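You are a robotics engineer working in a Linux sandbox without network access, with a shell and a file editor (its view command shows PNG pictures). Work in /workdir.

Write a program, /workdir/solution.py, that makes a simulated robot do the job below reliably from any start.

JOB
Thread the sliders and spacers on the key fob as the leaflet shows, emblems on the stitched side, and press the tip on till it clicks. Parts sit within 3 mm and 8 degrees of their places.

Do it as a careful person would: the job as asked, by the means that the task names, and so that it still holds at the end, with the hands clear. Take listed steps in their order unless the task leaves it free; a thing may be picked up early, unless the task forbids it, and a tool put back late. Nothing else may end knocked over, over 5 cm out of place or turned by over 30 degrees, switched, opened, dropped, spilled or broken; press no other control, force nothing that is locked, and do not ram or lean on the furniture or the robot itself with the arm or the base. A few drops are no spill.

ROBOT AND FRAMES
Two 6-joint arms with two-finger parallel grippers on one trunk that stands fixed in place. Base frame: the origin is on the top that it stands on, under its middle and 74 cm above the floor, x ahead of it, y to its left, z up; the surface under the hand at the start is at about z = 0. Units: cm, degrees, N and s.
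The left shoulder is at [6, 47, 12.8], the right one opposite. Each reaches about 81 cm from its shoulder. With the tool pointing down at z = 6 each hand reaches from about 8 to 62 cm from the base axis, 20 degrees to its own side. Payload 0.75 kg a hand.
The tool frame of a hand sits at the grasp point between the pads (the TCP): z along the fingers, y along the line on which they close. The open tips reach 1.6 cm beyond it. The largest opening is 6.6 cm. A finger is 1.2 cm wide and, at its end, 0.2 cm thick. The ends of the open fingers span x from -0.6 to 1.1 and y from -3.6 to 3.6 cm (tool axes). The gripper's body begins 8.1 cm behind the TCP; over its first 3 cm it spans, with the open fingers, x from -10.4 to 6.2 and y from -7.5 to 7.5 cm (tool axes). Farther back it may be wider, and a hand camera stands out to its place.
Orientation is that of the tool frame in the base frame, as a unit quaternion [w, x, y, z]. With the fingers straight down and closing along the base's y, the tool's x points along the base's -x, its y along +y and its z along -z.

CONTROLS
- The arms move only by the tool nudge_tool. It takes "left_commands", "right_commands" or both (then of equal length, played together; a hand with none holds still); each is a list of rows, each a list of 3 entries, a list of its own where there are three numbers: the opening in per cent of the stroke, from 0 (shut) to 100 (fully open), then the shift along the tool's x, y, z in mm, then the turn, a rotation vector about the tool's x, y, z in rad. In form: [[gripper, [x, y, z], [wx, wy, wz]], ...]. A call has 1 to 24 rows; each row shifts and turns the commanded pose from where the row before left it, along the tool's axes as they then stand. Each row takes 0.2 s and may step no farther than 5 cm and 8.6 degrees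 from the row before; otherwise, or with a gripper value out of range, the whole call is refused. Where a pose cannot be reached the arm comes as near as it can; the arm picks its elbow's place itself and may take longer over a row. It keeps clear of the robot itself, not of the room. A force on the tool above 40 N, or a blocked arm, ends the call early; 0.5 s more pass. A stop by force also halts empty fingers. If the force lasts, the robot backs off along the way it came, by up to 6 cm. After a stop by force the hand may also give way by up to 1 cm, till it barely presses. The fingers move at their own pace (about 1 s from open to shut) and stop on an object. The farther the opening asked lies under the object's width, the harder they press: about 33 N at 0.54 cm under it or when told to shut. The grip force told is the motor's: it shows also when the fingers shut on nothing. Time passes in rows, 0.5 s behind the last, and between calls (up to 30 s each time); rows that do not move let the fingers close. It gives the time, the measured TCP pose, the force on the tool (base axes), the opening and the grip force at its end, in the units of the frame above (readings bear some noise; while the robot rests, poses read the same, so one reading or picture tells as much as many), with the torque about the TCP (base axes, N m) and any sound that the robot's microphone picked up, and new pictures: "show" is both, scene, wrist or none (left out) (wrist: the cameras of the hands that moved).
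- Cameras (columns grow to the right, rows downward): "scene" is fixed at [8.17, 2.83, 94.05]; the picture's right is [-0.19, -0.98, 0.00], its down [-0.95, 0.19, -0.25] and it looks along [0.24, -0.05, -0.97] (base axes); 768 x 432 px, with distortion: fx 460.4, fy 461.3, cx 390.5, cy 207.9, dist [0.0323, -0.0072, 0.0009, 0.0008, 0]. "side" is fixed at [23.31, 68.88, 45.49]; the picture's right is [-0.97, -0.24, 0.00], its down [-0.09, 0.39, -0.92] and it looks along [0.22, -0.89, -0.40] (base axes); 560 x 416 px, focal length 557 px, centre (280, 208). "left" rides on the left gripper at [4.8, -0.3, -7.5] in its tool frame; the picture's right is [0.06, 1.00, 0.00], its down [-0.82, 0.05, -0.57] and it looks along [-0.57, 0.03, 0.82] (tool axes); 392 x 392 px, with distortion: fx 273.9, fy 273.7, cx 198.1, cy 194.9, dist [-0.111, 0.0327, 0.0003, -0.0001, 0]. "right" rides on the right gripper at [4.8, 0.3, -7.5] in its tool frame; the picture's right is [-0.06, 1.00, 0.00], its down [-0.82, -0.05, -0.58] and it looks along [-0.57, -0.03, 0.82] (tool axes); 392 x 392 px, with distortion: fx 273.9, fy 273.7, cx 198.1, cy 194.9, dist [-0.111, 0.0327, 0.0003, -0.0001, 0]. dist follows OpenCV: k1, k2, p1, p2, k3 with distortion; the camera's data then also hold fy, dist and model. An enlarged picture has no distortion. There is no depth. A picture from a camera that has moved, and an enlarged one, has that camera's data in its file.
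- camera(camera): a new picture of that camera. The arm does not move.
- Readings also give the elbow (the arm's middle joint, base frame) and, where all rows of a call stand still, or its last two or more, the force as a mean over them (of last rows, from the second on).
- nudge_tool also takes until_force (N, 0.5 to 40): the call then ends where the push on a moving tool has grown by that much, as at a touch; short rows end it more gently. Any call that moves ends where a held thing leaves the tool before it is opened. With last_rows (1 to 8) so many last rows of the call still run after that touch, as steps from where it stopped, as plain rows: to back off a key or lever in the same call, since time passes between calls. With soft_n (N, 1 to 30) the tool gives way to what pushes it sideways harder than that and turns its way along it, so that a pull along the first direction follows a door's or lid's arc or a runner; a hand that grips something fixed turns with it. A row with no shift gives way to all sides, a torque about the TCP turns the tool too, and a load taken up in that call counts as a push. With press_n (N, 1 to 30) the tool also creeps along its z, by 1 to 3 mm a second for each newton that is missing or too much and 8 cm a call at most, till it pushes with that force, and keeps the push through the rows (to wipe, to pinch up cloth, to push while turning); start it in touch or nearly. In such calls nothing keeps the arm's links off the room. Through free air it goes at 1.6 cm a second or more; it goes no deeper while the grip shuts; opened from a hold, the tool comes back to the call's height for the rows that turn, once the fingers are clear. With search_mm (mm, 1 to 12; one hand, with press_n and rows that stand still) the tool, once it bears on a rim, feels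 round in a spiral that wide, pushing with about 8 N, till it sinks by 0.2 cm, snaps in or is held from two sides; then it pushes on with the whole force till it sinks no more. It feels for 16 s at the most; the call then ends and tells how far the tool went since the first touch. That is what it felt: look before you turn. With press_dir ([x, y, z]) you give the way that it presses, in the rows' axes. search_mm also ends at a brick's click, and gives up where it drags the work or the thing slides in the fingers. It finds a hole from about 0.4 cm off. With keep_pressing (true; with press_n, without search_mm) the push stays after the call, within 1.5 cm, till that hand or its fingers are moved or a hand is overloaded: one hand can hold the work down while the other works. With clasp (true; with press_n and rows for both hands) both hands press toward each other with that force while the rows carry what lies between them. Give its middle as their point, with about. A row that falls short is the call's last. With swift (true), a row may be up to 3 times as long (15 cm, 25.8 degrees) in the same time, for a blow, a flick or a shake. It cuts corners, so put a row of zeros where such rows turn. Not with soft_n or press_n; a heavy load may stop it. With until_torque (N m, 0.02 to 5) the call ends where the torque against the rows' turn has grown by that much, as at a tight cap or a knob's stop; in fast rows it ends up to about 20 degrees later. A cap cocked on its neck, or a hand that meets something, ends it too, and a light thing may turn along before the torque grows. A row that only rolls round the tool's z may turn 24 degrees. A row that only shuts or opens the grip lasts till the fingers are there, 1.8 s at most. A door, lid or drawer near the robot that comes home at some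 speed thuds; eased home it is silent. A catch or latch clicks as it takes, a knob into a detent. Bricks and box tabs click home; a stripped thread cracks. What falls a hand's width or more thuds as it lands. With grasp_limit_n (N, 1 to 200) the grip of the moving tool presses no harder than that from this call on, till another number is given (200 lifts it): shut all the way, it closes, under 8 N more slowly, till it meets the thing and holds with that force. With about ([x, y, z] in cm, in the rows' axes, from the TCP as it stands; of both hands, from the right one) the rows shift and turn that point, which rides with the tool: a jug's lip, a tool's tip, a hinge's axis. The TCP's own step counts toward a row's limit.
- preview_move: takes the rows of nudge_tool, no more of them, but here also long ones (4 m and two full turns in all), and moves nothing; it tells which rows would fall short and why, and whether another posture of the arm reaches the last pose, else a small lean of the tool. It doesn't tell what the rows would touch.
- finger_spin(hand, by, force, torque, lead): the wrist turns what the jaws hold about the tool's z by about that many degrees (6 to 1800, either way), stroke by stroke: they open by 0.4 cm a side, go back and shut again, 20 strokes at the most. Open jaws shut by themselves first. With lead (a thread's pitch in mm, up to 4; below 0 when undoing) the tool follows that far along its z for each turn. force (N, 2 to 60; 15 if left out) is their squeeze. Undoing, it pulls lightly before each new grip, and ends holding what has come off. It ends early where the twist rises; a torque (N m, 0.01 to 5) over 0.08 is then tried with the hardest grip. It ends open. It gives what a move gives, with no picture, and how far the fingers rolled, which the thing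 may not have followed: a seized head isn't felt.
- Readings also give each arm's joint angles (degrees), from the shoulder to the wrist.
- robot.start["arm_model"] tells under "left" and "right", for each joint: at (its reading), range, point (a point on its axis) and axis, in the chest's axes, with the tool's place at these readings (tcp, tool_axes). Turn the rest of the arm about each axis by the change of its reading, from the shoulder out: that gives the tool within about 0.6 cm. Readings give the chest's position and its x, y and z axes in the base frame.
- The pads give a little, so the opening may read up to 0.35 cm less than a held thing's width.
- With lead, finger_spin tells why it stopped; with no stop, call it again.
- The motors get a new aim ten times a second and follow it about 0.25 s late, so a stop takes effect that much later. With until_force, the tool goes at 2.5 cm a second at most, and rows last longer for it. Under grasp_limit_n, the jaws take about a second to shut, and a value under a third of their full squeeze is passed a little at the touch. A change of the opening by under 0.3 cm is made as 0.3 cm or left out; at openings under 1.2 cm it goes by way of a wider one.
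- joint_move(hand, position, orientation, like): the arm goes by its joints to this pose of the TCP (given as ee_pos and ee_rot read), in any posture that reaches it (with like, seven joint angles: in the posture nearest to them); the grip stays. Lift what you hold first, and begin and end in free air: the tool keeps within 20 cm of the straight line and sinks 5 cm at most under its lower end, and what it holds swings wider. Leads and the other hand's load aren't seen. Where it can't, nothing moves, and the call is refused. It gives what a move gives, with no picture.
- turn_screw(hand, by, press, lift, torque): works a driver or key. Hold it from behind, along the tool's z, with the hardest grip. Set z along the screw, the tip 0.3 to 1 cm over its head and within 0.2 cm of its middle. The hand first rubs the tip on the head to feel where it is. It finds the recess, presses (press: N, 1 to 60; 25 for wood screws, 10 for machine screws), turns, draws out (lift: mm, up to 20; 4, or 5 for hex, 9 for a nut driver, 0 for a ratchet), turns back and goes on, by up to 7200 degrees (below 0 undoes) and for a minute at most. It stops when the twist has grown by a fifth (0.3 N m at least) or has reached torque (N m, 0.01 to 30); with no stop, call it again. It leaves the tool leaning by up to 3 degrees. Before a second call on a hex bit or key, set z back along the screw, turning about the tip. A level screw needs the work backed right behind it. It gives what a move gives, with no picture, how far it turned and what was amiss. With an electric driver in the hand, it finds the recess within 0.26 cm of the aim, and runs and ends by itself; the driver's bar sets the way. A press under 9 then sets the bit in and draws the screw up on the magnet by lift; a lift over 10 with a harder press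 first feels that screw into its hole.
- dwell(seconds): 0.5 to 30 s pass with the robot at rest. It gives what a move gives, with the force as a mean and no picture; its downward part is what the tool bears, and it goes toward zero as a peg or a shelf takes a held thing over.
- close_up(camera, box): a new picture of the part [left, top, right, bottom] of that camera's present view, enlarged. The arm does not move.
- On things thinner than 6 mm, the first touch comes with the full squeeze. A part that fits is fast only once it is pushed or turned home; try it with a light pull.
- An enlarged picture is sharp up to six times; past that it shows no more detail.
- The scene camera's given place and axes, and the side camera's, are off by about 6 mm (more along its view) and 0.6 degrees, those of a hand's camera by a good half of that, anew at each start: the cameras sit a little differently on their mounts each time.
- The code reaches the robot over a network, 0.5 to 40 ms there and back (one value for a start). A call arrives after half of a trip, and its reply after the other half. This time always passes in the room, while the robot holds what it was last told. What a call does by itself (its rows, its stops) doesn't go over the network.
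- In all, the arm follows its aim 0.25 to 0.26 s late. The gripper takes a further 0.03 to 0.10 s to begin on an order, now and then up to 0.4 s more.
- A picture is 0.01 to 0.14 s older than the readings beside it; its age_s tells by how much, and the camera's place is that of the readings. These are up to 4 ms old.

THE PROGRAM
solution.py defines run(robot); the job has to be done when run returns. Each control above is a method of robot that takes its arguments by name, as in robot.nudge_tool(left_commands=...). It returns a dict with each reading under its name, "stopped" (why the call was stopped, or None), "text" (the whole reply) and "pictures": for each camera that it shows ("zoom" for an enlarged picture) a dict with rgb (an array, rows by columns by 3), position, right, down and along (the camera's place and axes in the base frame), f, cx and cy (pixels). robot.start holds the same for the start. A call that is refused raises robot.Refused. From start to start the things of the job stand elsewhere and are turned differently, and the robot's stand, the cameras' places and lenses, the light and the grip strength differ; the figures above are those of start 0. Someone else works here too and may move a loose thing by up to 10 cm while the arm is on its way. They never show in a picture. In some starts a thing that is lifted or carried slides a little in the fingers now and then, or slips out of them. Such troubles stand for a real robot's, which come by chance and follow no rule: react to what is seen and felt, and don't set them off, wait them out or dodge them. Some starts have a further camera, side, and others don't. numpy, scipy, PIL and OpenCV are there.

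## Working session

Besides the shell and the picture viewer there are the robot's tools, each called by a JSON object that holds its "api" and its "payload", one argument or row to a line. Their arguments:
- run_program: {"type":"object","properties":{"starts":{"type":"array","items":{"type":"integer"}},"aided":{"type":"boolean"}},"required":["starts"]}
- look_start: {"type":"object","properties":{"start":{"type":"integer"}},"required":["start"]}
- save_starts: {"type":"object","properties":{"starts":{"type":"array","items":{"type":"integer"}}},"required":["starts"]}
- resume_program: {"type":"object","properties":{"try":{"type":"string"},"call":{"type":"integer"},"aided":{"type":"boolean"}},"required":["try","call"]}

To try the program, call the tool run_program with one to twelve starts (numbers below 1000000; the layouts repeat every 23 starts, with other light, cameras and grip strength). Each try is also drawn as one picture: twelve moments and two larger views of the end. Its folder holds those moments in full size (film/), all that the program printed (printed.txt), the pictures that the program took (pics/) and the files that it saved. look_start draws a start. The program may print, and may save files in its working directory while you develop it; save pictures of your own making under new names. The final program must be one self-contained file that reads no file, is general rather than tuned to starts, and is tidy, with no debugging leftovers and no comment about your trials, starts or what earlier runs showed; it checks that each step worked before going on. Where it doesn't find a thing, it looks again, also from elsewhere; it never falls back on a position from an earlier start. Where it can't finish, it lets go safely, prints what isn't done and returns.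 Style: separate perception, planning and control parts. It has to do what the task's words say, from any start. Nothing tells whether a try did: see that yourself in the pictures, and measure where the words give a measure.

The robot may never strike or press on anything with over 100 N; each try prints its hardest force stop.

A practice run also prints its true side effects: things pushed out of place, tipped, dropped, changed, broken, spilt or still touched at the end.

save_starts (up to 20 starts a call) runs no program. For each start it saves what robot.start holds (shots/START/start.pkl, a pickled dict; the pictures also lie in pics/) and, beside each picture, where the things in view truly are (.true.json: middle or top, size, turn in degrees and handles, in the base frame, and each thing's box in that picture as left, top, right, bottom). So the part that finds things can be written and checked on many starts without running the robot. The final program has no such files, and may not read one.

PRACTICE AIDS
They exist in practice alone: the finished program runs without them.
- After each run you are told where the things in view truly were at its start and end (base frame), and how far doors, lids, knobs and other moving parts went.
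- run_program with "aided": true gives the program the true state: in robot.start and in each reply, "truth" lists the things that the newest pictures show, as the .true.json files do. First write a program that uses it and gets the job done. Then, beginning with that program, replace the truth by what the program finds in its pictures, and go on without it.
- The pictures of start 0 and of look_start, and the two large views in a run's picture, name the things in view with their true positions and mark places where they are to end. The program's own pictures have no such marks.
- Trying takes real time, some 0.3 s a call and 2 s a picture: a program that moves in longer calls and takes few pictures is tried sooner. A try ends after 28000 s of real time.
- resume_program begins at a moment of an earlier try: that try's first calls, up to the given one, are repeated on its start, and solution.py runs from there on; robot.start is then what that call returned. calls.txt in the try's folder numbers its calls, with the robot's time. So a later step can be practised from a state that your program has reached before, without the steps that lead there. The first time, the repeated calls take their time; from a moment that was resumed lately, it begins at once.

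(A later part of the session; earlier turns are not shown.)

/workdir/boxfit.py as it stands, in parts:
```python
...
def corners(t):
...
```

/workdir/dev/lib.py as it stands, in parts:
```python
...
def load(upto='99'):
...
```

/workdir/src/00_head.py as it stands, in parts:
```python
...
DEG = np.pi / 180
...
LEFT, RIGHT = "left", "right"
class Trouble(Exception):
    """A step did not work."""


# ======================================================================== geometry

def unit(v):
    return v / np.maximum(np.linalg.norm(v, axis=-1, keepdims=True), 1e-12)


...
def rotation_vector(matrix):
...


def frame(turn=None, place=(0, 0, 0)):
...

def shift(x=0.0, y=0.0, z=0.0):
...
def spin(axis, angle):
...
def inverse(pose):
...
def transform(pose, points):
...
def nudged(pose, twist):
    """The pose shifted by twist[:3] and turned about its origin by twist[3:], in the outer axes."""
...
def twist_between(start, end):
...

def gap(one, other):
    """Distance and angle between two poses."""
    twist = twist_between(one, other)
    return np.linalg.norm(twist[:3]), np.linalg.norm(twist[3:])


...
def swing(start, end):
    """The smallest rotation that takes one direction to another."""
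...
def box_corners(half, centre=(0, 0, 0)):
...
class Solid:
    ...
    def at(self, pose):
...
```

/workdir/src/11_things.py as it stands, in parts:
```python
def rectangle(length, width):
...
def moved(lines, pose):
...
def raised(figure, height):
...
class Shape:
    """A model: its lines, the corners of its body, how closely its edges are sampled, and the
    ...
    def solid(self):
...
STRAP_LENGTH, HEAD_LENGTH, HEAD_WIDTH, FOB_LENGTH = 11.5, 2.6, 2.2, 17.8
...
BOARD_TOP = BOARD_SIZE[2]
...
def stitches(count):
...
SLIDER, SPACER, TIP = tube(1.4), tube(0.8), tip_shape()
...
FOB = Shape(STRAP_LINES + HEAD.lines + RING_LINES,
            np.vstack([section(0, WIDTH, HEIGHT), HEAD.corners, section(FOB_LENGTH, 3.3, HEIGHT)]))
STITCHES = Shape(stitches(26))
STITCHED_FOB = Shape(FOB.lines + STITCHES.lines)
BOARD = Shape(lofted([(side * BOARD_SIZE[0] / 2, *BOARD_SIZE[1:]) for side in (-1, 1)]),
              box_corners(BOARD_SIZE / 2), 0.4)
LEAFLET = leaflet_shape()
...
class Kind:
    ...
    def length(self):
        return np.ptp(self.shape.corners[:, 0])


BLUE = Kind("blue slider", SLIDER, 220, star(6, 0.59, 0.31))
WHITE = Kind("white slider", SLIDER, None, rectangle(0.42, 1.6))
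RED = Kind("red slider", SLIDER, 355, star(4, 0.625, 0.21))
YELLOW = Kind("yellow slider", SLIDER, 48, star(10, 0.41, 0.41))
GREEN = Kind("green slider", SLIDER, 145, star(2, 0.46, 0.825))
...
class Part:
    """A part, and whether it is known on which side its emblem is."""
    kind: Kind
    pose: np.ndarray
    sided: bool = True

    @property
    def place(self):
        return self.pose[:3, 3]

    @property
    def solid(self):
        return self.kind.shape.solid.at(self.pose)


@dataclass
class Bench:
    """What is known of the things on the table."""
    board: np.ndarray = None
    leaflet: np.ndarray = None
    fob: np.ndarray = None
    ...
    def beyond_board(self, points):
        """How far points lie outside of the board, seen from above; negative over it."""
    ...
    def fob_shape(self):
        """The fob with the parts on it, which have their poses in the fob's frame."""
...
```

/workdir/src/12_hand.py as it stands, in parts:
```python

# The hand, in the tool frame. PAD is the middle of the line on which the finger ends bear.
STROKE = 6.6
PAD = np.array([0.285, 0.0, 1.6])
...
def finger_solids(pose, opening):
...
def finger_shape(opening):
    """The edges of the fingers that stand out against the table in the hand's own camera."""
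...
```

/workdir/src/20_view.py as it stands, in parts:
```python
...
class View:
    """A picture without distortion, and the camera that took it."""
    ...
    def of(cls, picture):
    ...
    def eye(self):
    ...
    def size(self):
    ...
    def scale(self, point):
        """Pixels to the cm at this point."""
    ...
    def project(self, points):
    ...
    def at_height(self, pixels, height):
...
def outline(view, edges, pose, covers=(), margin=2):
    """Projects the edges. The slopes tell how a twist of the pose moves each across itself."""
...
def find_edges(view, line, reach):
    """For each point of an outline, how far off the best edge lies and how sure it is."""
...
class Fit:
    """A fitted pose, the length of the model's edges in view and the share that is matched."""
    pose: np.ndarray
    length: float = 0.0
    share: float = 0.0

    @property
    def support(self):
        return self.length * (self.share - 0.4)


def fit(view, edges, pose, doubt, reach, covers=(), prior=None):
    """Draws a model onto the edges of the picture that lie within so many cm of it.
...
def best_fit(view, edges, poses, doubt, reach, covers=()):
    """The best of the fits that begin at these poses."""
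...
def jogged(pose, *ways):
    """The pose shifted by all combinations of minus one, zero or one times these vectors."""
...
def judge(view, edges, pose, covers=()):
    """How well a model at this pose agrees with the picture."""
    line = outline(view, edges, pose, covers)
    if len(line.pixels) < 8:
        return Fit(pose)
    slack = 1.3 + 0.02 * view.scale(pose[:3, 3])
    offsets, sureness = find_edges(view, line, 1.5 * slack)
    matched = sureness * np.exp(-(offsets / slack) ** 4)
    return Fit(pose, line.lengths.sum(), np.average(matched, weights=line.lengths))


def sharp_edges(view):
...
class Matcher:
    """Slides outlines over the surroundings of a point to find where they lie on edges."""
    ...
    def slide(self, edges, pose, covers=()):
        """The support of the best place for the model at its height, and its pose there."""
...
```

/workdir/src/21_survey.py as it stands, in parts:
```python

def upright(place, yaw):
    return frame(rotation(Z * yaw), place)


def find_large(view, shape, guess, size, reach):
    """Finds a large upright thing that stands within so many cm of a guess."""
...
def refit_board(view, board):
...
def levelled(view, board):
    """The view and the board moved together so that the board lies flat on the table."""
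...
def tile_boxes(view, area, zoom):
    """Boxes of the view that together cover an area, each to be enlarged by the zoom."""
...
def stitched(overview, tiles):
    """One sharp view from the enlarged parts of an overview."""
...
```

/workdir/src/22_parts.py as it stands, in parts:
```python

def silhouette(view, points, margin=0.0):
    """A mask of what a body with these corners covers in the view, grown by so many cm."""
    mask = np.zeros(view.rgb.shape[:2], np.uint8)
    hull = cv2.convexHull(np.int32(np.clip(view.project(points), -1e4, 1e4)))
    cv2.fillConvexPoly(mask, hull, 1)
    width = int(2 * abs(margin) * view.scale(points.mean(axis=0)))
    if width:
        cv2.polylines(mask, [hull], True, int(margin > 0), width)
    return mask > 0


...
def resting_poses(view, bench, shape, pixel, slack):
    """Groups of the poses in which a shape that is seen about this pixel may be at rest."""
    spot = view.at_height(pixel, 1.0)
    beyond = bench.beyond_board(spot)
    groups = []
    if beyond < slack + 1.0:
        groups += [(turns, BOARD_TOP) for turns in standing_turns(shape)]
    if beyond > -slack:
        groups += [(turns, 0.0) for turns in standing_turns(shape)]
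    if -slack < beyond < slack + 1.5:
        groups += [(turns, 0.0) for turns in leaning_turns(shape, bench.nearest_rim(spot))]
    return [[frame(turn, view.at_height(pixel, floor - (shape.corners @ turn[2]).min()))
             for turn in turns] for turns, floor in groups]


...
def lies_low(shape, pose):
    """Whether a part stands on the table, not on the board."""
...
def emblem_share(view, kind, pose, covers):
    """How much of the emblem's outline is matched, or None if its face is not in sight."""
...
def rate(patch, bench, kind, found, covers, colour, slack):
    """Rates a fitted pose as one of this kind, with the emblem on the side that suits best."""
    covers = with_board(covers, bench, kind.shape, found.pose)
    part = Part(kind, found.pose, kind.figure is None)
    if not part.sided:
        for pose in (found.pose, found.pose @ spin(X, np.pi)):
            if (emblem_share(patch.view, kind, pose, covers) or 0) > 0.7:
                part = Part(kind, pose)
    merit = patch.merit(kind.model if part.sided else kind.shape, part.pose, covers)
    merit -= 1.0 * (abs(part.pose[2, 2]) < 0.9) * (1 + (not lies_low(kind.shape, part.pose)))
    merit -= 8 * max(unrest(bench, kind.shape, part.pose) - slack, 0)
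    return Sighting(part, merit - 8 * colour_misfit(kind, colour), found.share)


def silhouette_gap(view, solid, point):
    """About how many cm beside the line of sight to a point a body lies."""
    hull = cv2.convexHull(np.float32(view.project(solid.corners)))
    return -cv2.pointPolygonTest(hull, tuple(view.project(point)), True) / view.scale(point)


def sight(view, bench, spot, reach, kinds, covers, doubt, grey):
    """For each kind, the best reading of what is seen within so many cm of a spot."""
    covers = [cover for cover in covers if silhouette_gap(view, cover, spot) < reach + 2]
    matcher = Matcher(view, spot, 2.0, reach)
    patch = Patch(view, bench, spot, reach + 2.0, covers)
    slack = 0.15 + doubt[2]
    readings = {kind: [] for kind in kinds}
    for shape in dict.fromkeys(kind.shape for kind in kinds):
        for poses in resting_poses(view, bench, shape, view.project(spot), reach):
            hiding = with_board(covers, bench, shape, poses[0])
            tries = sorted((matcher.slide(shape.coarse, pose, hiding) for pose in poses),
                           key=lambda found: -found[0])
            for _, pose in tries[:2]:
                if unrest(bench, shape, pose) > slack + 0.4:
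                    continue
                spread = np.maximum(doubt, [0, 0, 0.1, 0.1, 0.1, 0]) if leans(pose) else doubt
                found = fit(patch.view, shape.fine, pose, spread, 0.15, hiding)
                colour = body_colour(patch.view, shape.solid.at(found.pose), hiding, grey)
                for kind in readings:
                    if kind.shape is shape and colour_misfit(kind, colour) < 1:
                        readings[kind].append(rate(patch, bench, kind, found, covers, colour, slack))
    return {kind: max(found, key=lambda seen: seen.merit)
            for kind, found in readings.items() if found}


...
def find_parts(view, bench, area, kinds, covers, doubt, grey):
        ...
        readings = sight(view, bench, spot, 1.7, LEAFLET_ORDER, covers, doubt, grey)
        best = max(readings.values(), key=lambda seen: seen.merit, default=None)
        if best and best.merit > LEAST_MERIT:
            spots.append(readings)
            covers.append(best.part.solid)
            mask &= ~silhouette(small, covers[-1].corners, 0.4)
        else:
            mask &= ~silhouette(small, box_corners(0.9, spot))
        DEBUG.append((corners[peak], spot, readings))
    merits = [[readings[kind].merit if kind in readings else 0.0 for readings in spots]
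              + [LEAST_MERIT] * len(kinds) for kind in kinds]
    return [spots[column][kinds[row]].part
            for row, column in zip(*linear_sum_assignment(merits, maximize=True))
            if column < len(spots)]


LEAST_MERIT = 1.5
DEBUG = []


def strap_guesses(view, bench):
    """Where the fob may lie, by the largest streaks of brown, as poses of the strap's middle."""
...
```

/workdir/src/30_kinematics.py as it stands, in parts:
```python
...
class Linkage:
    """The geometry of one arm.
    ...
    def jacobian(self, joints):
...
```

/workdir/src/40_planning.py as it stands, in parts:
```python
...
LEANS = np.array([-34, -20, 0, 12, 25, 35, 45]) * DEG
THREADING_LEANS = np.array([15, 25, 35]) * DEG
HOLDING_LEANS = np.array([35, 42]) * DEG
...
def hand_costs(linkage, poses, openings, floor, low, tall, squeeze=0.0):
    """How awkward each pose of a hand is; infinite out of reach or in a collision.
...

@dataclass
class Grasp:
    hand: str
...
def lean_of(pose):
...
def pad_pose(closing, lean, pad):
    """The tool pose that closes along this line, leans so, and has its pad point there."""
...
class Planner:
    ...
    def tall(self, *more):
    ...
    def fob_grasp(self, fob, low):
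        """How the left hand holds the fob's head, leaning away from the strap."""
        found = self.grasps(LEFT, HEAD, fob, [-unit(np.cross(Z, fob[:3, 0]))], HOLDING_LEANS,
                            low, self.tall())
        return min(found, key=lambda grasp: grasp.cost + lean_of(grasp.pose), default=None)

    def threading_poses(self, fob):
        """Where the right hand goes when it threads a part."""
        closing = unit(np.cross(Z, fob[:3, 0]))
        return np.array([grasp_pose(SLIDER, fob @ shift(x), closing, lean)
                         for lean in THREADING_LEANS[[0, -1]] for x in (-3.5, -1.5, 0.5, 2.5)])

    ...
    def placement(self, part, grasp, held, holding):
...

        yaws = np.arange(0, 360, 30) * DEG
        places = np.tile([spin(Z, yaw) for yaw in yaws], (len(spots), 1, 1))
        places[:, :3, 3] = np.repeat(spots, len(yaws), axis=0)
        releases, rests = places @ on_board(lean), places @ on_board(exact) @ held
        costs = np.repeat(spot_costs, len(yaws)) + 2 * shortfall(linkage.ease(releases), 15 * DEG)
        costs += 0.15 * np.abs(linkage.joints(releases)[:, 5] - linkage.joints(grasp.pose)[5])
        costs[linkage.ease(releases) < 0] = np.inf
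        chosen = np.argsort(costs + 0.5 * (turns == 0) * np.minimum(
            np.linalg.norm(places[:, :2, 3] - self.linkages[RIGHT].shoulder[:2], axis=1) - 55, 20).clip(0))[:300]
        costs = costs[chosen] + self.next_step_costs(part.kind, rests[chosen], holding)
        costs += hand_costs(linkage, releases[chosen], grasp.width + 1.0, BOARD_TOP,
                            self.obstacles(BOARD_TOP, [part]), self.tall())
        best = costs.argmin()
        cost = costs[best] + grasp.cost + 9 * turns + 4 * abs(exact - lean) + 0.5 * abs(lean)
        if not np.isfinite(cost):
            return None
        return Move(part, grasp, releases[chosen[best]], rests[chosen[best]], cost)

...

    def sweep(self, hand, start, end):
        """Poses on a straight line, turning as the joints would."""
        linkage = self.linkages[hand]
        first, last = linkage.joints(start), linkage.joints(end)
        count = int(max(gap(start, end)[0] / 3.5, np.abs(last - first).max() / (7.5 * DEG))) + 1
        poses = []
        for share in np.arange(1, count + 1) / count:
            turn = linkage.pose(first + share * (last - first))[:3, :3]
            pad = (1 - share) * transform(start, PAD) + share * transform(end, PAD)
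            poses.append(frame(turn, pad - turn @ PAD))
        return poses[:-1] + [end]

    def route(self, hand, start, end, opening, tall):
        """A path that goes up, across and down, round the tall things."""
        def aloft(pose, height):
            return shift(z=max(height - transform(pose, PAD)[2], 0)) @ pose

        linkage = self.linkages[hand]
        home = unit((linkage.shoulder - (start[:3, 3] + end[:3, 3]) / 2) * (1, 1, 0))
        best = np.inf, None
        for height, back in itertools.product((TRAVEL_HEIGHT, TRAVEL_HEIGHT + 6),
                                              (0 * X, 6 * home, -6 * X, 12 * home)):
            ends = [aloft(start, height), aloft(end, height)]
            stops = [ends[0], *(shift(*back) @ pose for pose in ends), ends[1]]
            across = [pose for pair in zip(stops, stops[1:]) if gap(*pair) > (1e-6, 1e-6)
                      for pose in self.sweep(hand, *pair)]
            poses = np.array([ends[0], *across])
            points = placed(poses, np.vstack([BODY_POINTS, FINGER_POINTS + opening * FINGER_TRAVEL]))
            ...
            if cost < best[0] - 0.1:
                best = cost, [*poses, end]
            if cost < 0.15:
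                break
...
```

```bash
cd /workdir && python3 - <<'E'
import re
def sub(f,a,b,n=1):
    s=open(f).read(); assert s.count(a)>=1,(f,a); open(f,'w').write(s.replace(a,b) if n==0 else s.replace(a,b,n))
# geometry
sub('src/00_head.py','''def gap(one, other):''','''def lever(pivot, point):
    """The matrix that takes a twist about a pivot to the same motion as a twist about a point."""
    matrix = np.eye(6)
    matrix[:3, 3:] = np.cross(np.eye(3), point - pivot).T
    return matrix


def gap(one, other):''')
# things
sub('src/11_things.py','''STITCHES = Shape(stitches(26))
STITCHED_FOB = Shape(FOB.lines + STITCHES.lines)
''','')
s=open('src/11_things.py').read()
s=re.sub(r'def stitches\(count\):.*?\n\n\n','',s,flags=re.S); open('src/11_things.py','w').write(s)
sub('src/11_things.py','''        return np.ptp(self.shape.corners[:, 0])
''','''        return np.ptp(self.shape.corners[:, 0])

    def alike(self, pose, wanted):
        """Of the poses in which the body looks as it does in this one, the nearest to another."""
        axes = (0 * X, X) if self.shape is TIP else (0 * X, X, Y, Z)
        return min((pose @ spin(axis, np.pi) for axis in axes), key=lambda p: gap(p, wanted)[1])
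''')
sub('src/11_things.py','''    """A part, and whether it is known on which side its emblem is."""
    kind: Kind
    pose: np.ndarray
    sided: bool = True
''','''    """A part, the evidence that its emblem is toward z, and by how many cm its place is in doubt."""
    kind: Kind
    pose: np.ndarray
    evidence: float = 0.0
    doubt: float = 0.1
''')
sub('src/11_things.py','''        return self.kind.shape.solid.at(self.pose)

''','''        return self.kind.shape.solid.at(self.pose)

    def weigh(self, evidence):
        self.evidence += evidence
        if self.evidence < 0:
            self.pose, self.evidence = self.pose @ spin(X, np.pi), -self.evidence

''')
# view
sub('src/20_view.py','''    """A fitted pose, the length of the model's edges in view and the share that is matched."""
    pose: np.ndarray
    length: float = 0.0
    share: float = 0.0
''','''    """A fitted pose, the length of the model's edges in view, the share of them that is matched,
    and the inverse covariance that they give to a twist of the pose."""
    pose: np.ndarray
    length: float = 0.0
    share: float = 0.0
    information: np.ndarray = None
''')
sub('src/20_view.py','''    slack = 1.3 + 0.02 * view.scale(pose[:3, 3])
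    offsets, sureness = find_edges(view, line, 1.5 * slack)
    matched = sureness * np.exp(-(offsets / slack) ** 4)
    return Fit(pose, line.lengths.sum(), np.average(matched, weights=line.lengths))
''','''    slack = 1.3 + 0.02 * view.scale(pose[:3, 3])
    offsets, sureness = find_edges(view, line, 1.5 * slack)
    matched = sureness * np.exp(-(offsets / slack) ** 4)
    information = (line.slopes.T * line.lengths * matched) @ line.slopes / (0.7 * slack) ** 2
    return Fit(pose, line.lengths.sum(), np.average(matched, weights=line.lengths), information)
''')
# parts
f='src/22_parts.py'
sub(f,'''    spot = view.at_height(pixel, 1.0)
    beyond = bench.beyond_board(spot)
    groups = []
    if beyond < slack + 1.0:
''','''    spot = view.at_height(pixel, 0.7)
    beyond = bench.beyond_board(spot)
    groups = []
    if bench.beyond_board(view.at_height(pixel, BOARD_TOP + 0.6)) < slack + 0.7:
''')
sub(f,'''@dataclass
class Sighting:''','''def emblem_evidence(view, kind, pose, covers):
    """Positive where the view speaks for the emblem being toward z, negative for the other side."""
    if kind.figure is not None:
        for sign, side in ((1, pose), (-1, pose @ spin(X, np.pi))):
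            share = emblem_share(view, kind, side, covers)
            if share is not None:
                return sign * (share - 0.4)
    return 0.0


@dataclass
class Sighting:''')
sub(f,'''    part = Part(kind, found.pose, kind.figure is None)
    if not part.sided:
        for pose in (found.pose, found.pose @ spin(X, np.pi)):
            if (emblem_share(patch.view, kind, pose, covers) or 0) > 0.7:
                part = Part(kind, pose)
    merit = patch.merit(kind.model if part.sided else kind.shape, part.pose, covers)
''','''    part = Part(kind, found.pose)
    if kind.figure is not None:
        for pose in (found.pose, found.pose @ spin(X, np.pi)):
            if (emblem_share(patch.view, kind, pose, covers) or 0) > 0.7:
                part = Part(kind, pose, evidence=0.3)
    merit = patch.merit(kind.model if part.evidence else kind.shape, part.pose, covers)
''')
sub(f,'''def sight(view, bench, spot, reach, kinds, covers, doubt, grey):
    """For each kind, the best reading of what is seen within so many cm of a spot."""''',
'''def sight(view, bench, spot, reach, kinds, covers, doubt, grey, expected=None):
    """For each kind, the best reading of what is seen within so many cm of a spot."""''')
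sub(f,'''        for poses in resting_poses(view, bench, shape, view.project(spot), reach):
''','''        groups = resting_poses(view, bench, shape, view.project(spot), reach)
        for poses in groups + ([] if expected is None else [[expected]]):
''')
sub(f,'''    return {kind: max(found, key=lambda seen: seen.merit)
            for kind, found in readings.items() if found}
''','''
    def appeal(seen):
        usual = expected is not None and agrees(seen.part.kind, seen.part.pose, expected)
        return seen.merit + 1.5 * usual

    return {kind: max(found, key=appeal) for kind, found in readings.items() if found}
''')
sub(f,'''def silhouette_gap(''','''def agrees(kind, pose, expected):
    distance, angle = gap(kind.alike(pose, expected), expected)
    return distance < 1.5 and angle < 20 * DEG


def silhouette_gap(''')
sub(f,"        DEBUG.append((corners[peak], spot, readings))\n","")
sub(f,'''LEAST_MERIT = 1.5
DEBUG = []


''','')
sub(f,'''def silhouette(view, points, margin=0.0):''','''LEAST_MERIT = 1.5


def silhouette(view, points, margin=0.0):''')
# planning
f='src/40_planning.py'
sub(f,'THREADING_LEANS = np.array([15, 25, 35]) * DEG','THREADING_LEANS = np.array([20, 28, 36]) * DEG')
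sub(f,'key=lambda grasp: grasp.cost + lean_of(grasp.pose), default=None','key=lambda grasp: grasp.cost - 3 * lean_of(grasp.pose), default=None')
sub(f,'for x in (-3.5, -1.5, 0.5, 2.5)','for x in (-3.0, -1.0, 0.5, 2.0)')
sub(f,'''        chosen = np.argsort(costs + 0.5 * (turns == 0) * np.minimum(
            np.linalg.norm(places[:, :2, 3] - self.linkages[RIGHT].shoulder[:2], axis=1) - 55, 20).clip(0))[:300]
''','''        far = np.linalg.norm(places[:, :2, 3] - self.linkages[RIGHT].shoulder[:2], axis=1) - 55
        chosen = np.argsort(costs + 0.5 * (turns == 0) * far.clip(0, 20))[:300]
''')
sub(f,'''                best = cost, [*poses, end]''','''                best = cost, list(poses)''')
sub(f,'''"""A path that goes up, across and down, round the tall things."""''','''"""A path from above one pose to above another, round the tall things."""''')
sub(f,'''    def sweep(self, hand, start, end):''','''    def vantage(self, hand, point, distance, closings):
        """A pose from which the hand's camera looks steeply at a point that far beyond the fingers."""
        leans = np.repeat(LEANS[:5], len(closings))
        poses = np.array([pad_pose(closing, lean, point) @ shift(*-distance * SIGHT)
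                          for closing, lean in zip(itertools.cycle(closings), leans)])
        costs = hand_costs(self.linkages[hand], poses, STROKE, BOARD_TOP + 3, [], self.tall())
        costs += np.abs(leans + 10 * DEG)
        return poses[costs.argmin()] if np.isfinite(costs.min()) else None

    def sweep(self, hand, start, end):''')
sub('src/12_hand.py','''DOWN = ''','''SIGHT = unit(PAD - (4.8, 0, -7.5))
DOWN = ''')
sub('src/12_hand.py','''# The hand, in the tool frame. PAD is the middle of the line on which the finger ends bear.''','''# The hand, in the tool frame. PAD is the middle of the line on which the finger ends bear, and
# SIGHT is the direction in which the hand's camera sees it.''')
E
cat > src/23_tracking.py <<'E'


def find_fingers(view, opening):
    """Where the fingers are against their nominal place, in a view given in the tool frame."""
    shape = finger_shape(opening)
    starts = [shift(x, y, z) for x, y in itertools.product(np.arange(-0.8, 0.9, 0.2), repeat=2)
              for z in (-0.35, 0, 0.35)]

    def nearness(pose):
        line = outline(view, shape.coarse, pose)
        offsets, sureness = find_edges(view, line, 0.15 * view.scale(PAD))
        return line.lengths @ (sureness * np.exp(-(offsets / (0.1 * view.scale(PAD))) ** 2))

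    starts = sorted(starts, key=nearness)[-6:]
    return best_fit(view, shape.fine, starts, [0.6, 0.6, 0.6, 0.005, 0.005, 0.005], 0.15)


def find_fob_from_above(view, bench, covers):
    """Finds the fob near its known place, in a view whose own pose is far from sure."""
    shape, middle = bench.fob_shape(), shift(FOB_LENGTH / 2)
    matcher = Matcher(view, (bench.fob @ middle)[:3, 3], 11, 4.5, 10)
    tries = [matcher.slide(shape.coarse, bench.fob @ middle @ shift(z=rise) @ spin(Z, turn * DEG)
                           @ inverse(middle), covers)
             for turn in range(-10, 11, 2) for rise in (-1.2, 0, 1.2)]
    poses = [pose for _, pose in sorted(tries, key=lambda found: -found[0])[:5]]
    return best_fit(view, shape.fine, poses, [2, 2, 2, 0.1, 0.1, 0.1], 0.5, covers)


def track(view, shape, pose, doubt, covers, ways):
    """Fits a shape that is expected at this pose, beginning also a little off it."""
    first = best_fit(view, shape.fine, jogged(pose, *ways), doubt, 0.25, covers)
    return fit(view, shape.fine, first.pose, doubt, 0.06, covers, prior=pose)


def seated(shape, pose):
    """The nearest pose in which a shape stands flat on the board or the table, unless it leans."""
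    if leans(pose):
        return pose
    up = max([*pose[:3, :3].T, *-pose[:3, :3].T], key=lambda axis: axis[2])
    turn = swing(up, Z) @ pose[:3, :3]
    floor = 0.0 if lies_low(shape, pose) else BOARD_TOP
    return frame(turn, (*pose[:2, 3], floor - (shape.corners @ turn[2]).min()))
E
cat >> src/30_kinematics.py <<'E'


class Calibration:
    """A Kalman filter for the twist by which a hand truly lies off its readings.

    The twist is the sum of a fixed one, that of offsets in the joints, and a local one that
    fades as the arm moves on.
    """
    FIXED = np.repeat([1.2, 2.5 * DEG], 3)
    OFFSETS = np.array([0.4, 0.4, 0.5, 1.2, 1.2, 1.5]) * DEG
    LOCAL = np.repeat([0.18, 0.7 * DEG], 3)

    def __init__(self, linkage, reading):
        self.linkage, self.reading = linkage, reading
        self.state = np.zeros(18)
        self.spread = np.diag(np.r_[self.FIXED, self.OFFSETS, self.LOCAL] ** 2)

    def slopes(self, reading):
        return np.c_[np.eye(6), self.linkage.jacobian(self.linkage.joints(reading)), np.eye(6)]

    def fading(self, reading):
        way = np.linalg.norm(self.linkage.joints(reading) - self.linkage.joints(self.reading))
        return np.r_[np.ones(12), np.full(6, np.exp(-way / (70 * DEG)))]

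    def error(self, reading):
        return self.slopes(reading) @ (self.fading(reading) * self.state)

    def true_pose(self, reading):
        return nudged(reading, self.error(reading))

    def reading_for(self, pose):
        return nudged(pose, -self.error(nudged(pose, -self.error(pose))))

    def move_on(self, reading):
        fading = self.fading(reading)
        self.state, self.spread = fading * self.state, self.spread * np.outer(fading, fading)
        self.spread[12:, 12:] += np.diag((1 - fading[12:] ** 2) * self.LOCAL ** 2 + self.LOCAL ** 2 / 100)
        self.reading = reading

    def bearing(self, point):
        return lever(self.true_pose(self.reading)[:3, 3], point) @ self.slopes(self.reading)

    def doubt(self, point):
        """By what twist a thing at this point may seem to be off, seen from the hand."""
        bearing = self.bearing(point)
        return np.sqrt(np.diag(bearing @ self.spread @ bearing.T))

    def learn(self, found, believed, spread):
        """Takes in the fit of a thing whose believed pose has this covariance, and amends that."""
        bearing = self.bearing(believed[:3, 3])
        noise = np.linalg.inv(found.information + np.diag(np.repeat([1.0, 0.3], 3) ** -2))
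        weight = np.linalg.inv(bearing @ self.spread @ bearing.T + spread + noise)
        surprise = twist_between(found.pose, believed)
        gain = self.spread @ bearing.T @ weight
        self.state = self.state + gain @ surprise
        self.spread = self.spread - gain @ bearing @ self.spread
        return nudged(believed, -spread @ weight @ surprise)
E
cat > src/50_control.py <<'E'


# ======================================================================== control

class Arm:
    """Brings the readings of one arm to given poses, in spite of sag and friction.

    A joint trails its aim by up to half its play, sags by an amount that changes slowly, and
    comes to rest with some scatter whenever it is moved.
    """
    PLAY = np.array([0.5, 1.45, 1.05, 0.18, 0.58, 0.4]) * DEG
    SCATTER = np.array([0.06, 0.1, 0.09, 0.05, 0.07, 0.07]) * DEG
    SUBSETS = np.array(list(itertools.product((False, True), repeat=6)))

    def __init__(self, robot, name):
        self.robot, self.name = robot, name
        self.linkage = Linkage(robot.start, name)
        self.note(robot.start)
        self.aim = self.reading
        self.lag, self.sag = np.zeros(6), np.zeros(6)
        self.grip = 100.0

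    def note(self, reply):
        turn = Rotation.from_quat(np.roll(reply[f"{self.name}_ee_rot"], -1)).as_matrix()
        self.reading = frame(turn, reply[f"{self.name}_ee_pos"])
        self.opening = reply[f"{self.name}_opening"]

    @property
    def joints(self):
        return self.linkage.joints(self.reading)

    def rows(self, aim):
        """The rows that lead on to an aim, which is then taken as commanded."""
        start, twist = self.aim, twist_between(self.aim, aim)
        count = int(max(np.divide(gap(start, aim), (4.8, 8.2 * DEG)))) + 1
        way = self.linkage.joints(aim) - self.linkage.joints(start)
        self.lag = np.clip(self.lag - way, -self.PLAY / 2, self.PLAY / 2)
        rows = []
        for share in np.arange(1, count + 1) / count:
            following = nudged(start, share * twist)
            step = inverse(self.aim) @ following
            rows.append([self.grip, (10 * step[:3, 3]).tolist(), rotation_vector(step[:3, :3]).tolist()])
            self.aim = following
        return rows

    def send(self, aims, **options):
        """Plays the aims, and gives what the robot said."""
        rows = [row for aim in aims for row in self.rows(aim)]
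        said = ""
        for first in range(0, len(rows), 24):
            reply = self.robot.nudge_tool(**{f"{self.name}_commands": rows[first:first + 24]}, **options)
            self.note(reply)
            said += reply["text"]
            if reply["stopped"]:
                self.aim, self.lag = self.linkage.pose(self.joints - self.sag), np.zeros(6)
                raise Stopped(f"the {self.name} arm was stopped: {reply['stopped']}", said)
        return said

    def steer(self, path, free=True, **options):
        """Takes the joints through a list of values, taking up the play wherever one turns back."""
        joints, lag, aims = self.joints, self.lag, []
        aim = self.linkage.joints(self.aim)
        for wanted in path:
            trailing = np.where(np.abs(wanted - joints) > 1e-5, np.sign(joints - wanted) * self.PLAY / 2, lag)
            slack = 0.8 * (lag - trailing)
            if not aims:
                aims.append(self.linkage.pose(aim + slack))
            aim, lag, joints = aim + slack + wanted - joints, lag - slack, wanted
            aims.append(self.linkage.pose(aim))
        said = self.send(aims + aims[-1:], **options)
        if free:
            self.sag = self.joints - self.linkage.joints(self.aim) - self.lag
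        return said

    def follow(self, readings, **options):
        return self.steer(self.linkage.joints(np.array(readings)), **options)

    def correction(self, target, weights):
        """The steps of those joints that are worth moving to bring the reading to a target."""
        at_pad = weights @ lever(self.reading[:3, 3], transform(self.reading, PAD))
        slopes = at_pad @ self.linkage.jacobian(self.joints)
        error = at_pad @ twist_between(self.reading, target)
        risks = (self.SCATTER * np.linalg.norm(slopes, axis=0)) ** 2 + 0.05
        steps = [np.linalg.pinv(slopes * moved) @ error * moved for moved in self.SUBSETS]
        costs = [np.sum((error - slopes @ step) ** 2) + risks @ (step != 0) for step in steps]
        return steps[np.argmin(costs)] * (np.abs(error).max() > 1)

    def settle(self, target, weights, tries):
        for _ in range(tries):
            steps = self.correction(target, weights)
            if not steps.any():
                break
            self.steer([self.joints + steps])

    def set_grip(self, opening, **options):
        self.grip = float(np.clip(100 * opening / STROKE, 0, 100))
        return self.send([self.aim] * 2, **options)


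def weights_for(tolerances, turn=np.eye(3)):
    """Weights that take a twist to multiples of tolerances, which are given in turned axes."""
    return np.kron(np.eye(2), turn.T) / np.array(tolerances)[:, None]


ROUGH = weights_for([0.35, 0.35, 0.35, 0.04, 0.04, 0.04])
FINE = weights_for([0.09, 0.09, 0.07, 0.02, 0.02, 0.02])
FIRM_GRIP, LIGHT_GRIP = 200, 6


class Hand:
    """An arm with its camera, which moves and looks in the frame of the bench."""

    def __init__(self, robot, name):
        self.robot, self.name = robot, name
        self.arm = Arm(robot, name)
        self.calibration = Calibration(self.arm.linkage, self.arm.reading)
        self.lens = View.of(robot.start["pictures"][name])
        self.nominal_mount = self.mount = inverse(self.arm.reading) @ self.lens.pose
        self.grey = np.ones(3)
        self.part = self.held = None

    @property
    def pose(self):
        return self.calibration.true_pose(self.arm.reading)

    @property
    def fingers(self):
        return finger_solids(self.pose, self.arm.opening)

    def look(self, points):
        """An enlarged view of these points."""
        whole = View(self.lens.rgb, self.pose @ self.mount, self.lens.focal, self.lens.centre)
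        pixels = np.clip(whole.project(points), 0, whole.size)
        half = int(np.clip(np.ptp(pixels, axis=0).max() / 2, whole.size[0] / 12, whole.size[0] / 2))
        centre = np.clip((pixels.min(axis=0) + pixels.max(axis=0)) / 2, half, whole.size - half)
        box = [int(side) for side in (*centre - half, *centre + half)]
        view = View.of(self.robot.close_up(camera=self.name, box=box)["pictures"]["zoom"])
        self.arm.reading = view.pose @ inverse(self.nominal_mount)
        self.calibration.move_on(self.arm.reading)
        return self.placed(view)

    def placed(self, view):
        return View(view.rgb, self.pose @ self.mount, view.focal, view.centre)

    def in_tool(self, view):
        return View(view.rgb, self.mount, view.focal, view.centre)

    def learn_mount(self):
        """Finds how the camera sits on the hand from where it sees the fingers."""
        self.arm.set_grip(4.1)
        view = self.look(transform(self.pose, box_corners((1.5, 3.4, 0), PAD - Z)))
        found = find_fingers(self.in_tool(view), self.arm.opening)
        if found.share > 0.75:
            self.mount = inverse(found.pose) @ self.mount
        return found.share > 0.75

    def follow(self, poses, **options):
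        return self.arm.follow([self.calibration.reading_for(pose) for pose in poses], **options)

    def move(self, pose, step=0.8, **options):
        """Goes straight to a pose."""
        start = self.pose
        count = int(max(np.divide(gap(start, pose), (step, 4 * DEG)))) + 1
        twist = twist_between(start, pose)
        return self.follow([nudged(start, twist * (i + 1) / count) for i in range(count)], **options)

    def settle(self, pose, weights=FINE, tries=4):
        self.arm.settle(self.calibration.reading_for(pose), weights, tries)

    def go(self, pose, weights=FINE):
        self.move(pose)
        self.settle(pose, weights)

    def close(self, width, force=FIRM_GRIP):
        """Shuts the fingers, and tells whether they hold something this wide."""
        self.arm.set_grip(0, grasp_limit_n=force)
        return self.holds(width)

    def holds(self, width):
        return width - 0.45 < self.arm.opening < width + 0.2


class Overhead:
    """The scene camera, whose pose is set right by the board that it first sees."""

    def __init__(self, robot):
        self.robot = robot
        self.size = robot.start["pictures"]["scene"]["rgb"].shape[1::-1]
        self.pose = None

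    def look(self, box):
        view = View.of(self.robot.close_up(camera="scene", box=box)["pictures"]["zoom"])
        return view if self.pose is None else View(view.rgb, self.pose, view.focal, view.centre)

    def survey(self, bench):
        """Finds the board and the leaflet, and gives a sharp view of all about the board."""
        overview = self.look([0, 0, *self.size])
        board = find_large(overview, BOARD, shift(35, 0, BOARD_TOP / 2), 36, 22)
        if board.share < 0.3:
            raise Trouble("the board is not in sight")
        boxes = tile_boxes(overview, work_area(board.pose), 5)
        view = stitched(overview, [self.look(box) for box in boxes])
        if self.pose is None:
            view, bench.board = levelled(view, refit_board(view, board.pose).pose)
            self.pose = overview.pose = view.pose
        else:
            bench.board = fit(view, BOARD.fine, seated(BOARD, board.pose), FLAT_DOUBT, 0.8).pose
        guess = shift(bench.board[0, 3] + 20, bench.board[1, 3])
        bench.leaflet = find_large(overview, LEAFLET, guess, 30, 20).pose
        return view
E
python3 - <<'E'
def sub(f,a,b):
    s=open(f).read(); assert a in s,(f,a); open(f,'w').write(s.replace(a,b,1))
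sub('/workdir/src/00_head.py','''    """A step did not work."""
''','''    """A step did not work."""


class Stopped(Trouble):
    """A move ended early. The second argument is what the robot said."""
''')
sub('/workdir/src/21_survey.py','''def upright(''','''FLAT_DOUBT = [1, 1, 0.03, 0.01, 0.01, 0.3]


def work_area(board):
    return transform(board, raised(rectangle(44, 70) + (2, 0), 0))


def upright(''')
E
python3 - <<'E'
import pickle
st=pickle.load(open('/workdir/shots/0/start.pkl','rb')); print(st.keys()); print(st['text'][:1500])
L=pickle.load(open('/workdir/runs/007_start4/log.pkl','rb'))
print(L[1][2]['text']); print(L[2][2]['pictures']['scene'].keys(), L[3][2]['pictures']['zoom']['position'], L[-2][2]['pictures'])
E
```

```text
dict_keys(['stopped', 'text', 'time', 'left_ee_pos', 'left_ee_rot', 'left_force', 'left_moment', 'left_opening', 'left_finger_force', 'left_joint angles', 'left_elbow', 'right_ee_pos', 'right_ee_rot', 'right_force', 'right_moment', 'right_opening', 'right_finger_force', 'right_joint angles', 'right_elbow', 'chest position', 'chest axes', 'pictures', 'arm_model'])
time: 0.0
left_ee_pos: [33.86, 9.82, 24.59]
left_ee_rot: [-0.004, 0.003, 1.0, 0.006]
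left_force: [-0.2, -0.6, -0.1]
left_moment: [0.04, 0.04, 0.04]
left_opening: 6.6
left_finger_force: 0.1
left_joint angles: [53.2, 23.8, 0.0, 53.3, 0.0, 103.8, 52.8]
left_elbow: [16.49, 33.0, 37.91]
right_ee_pos: [31.72, -15.38, 22.43]
right_ee_rot: [-0.005, -0.004, 1.0, -0.006]
right_force: [0.5, 0.6, 0.0]
right_moment: [0.03, -0.01, -0.04]
right_opening: 6.6
right_finger_force: 0.0
right_joint angles: [50.9, 10.0, 0.0, 77.9, 0.0, 93.0, 50.5]
right_elbow: [13.0, -38.4, 41.31]
chest position: [0.02, -0.01, 12.82]
chest axes: [[1.0, 0.0004, 0.0], [-0.0004, 1.0, 0.0], [0.0, 0.0, 1.0]]
time: 2.4
left_ee_pos: [26.26, 48.03, 21.86]
left_ee_rot: [-0.002, -0.001, 1.0, -0.006]
left_force: [7.9, 0.4, 2.0]
left_moment: [0.1, -0.29, 0.05]
left_opening: 6.6
left_finger_force: 0.1
left_joint angles: [-3.6, -29.6, 0.0, 119.6, 0.7, 90.3, -3.5]
left_elbow: [-3.59, 46.41, 41.79]
right_ee_pos: [26.17, -47.83, 22.12]
right_ee_rot: [-0.001, -0.001, 1.0, 0.003]
right_force: [8.2, -0.7, 6.3]
right_moment: [-0.11, 0.26, -0.03]
right_opening: 6.6
right_finger_force: 0.0
right_joint angles: [-2.7, -29.9, 0.0, 119.3, 0.4, 90.7, -2.8]
right_elbow: [-3.8, -46.49, 41.79]
left joints allow a turn about the tool's z of: [170.0, -180.0]
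right joints allow a turn about the tool's z of: [170.0, -170.0]
chest position: [-0.02, -0.0, 12.8]
chest axes: [[1.0, 0.0, 0.0], [0.0, 1.0, 0.0], [0.0, 0.0, 1.0]]
dict_keys(['position', 'right', 'down', 'along', 'f', 'cx', 'cy', 'fy', 'dist', 'model', 'age_s', 'rgb']) [ 4.54 -5.82 92.3 ] {'zoom': {'position': array([35.  , -5.42, 13.39]), 'right': array([-4.771e-01,  8.789e-01,  6.000e-04]), 'down': array([0.6025, 0.3265, 0.7282]), 'along': array([ 0.6399,  0.3478, -0.6853]), 'f': 692.0, 'cx': 190.8, 'cy': 345.3, 'age_s': 0.052, 'rgb': array([[[ 58,  60,  57],
        [ 59,  59,  56],
        [ 59,  60,  56],
        ...,
        [129, 133, 129],
        [128, 132, 129],
        [126, 131, 128]],

       [[ 58,  59,  56],
        [ 59,  60,  56],
        [ 58,  59,  56],
        ...,
        [128, 133, 129],
        [128, 132, 129],
        [128, 133, 129]],

       [[ 58,  59,  56],
        [ 59,  60,  57],
        [ 58,  59,  55],
        ...,
        [128, 132, 128],
        [128, 132, 129],
        [128, 133, 129]],

       ...,

       [[  3,   3,   2],
        [  3,   3,   2],
        [  3,   4,   3],
        ...,
        [ 23,  23,  22],
        [ 23,  24,  23],
        [ 24,  25,  24]],

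       [[  3,   3,   2],
        [  2,   3,   2],
        [  2,   3,   2],
        ...,
        [ 24,  24,  22],
        [ 25,  25,  24],
        [ 23,  23,  22]],

       [[  3,   3,   2],
        [  3,   3,   3],
        [  3,   3,   3],
        ...,
        [ 24,  25,  23],
        [ 24,  25,  23],
        [ 23,  24,  22]]], shape=(392, 392, 3), dtype=uint8)}}
```

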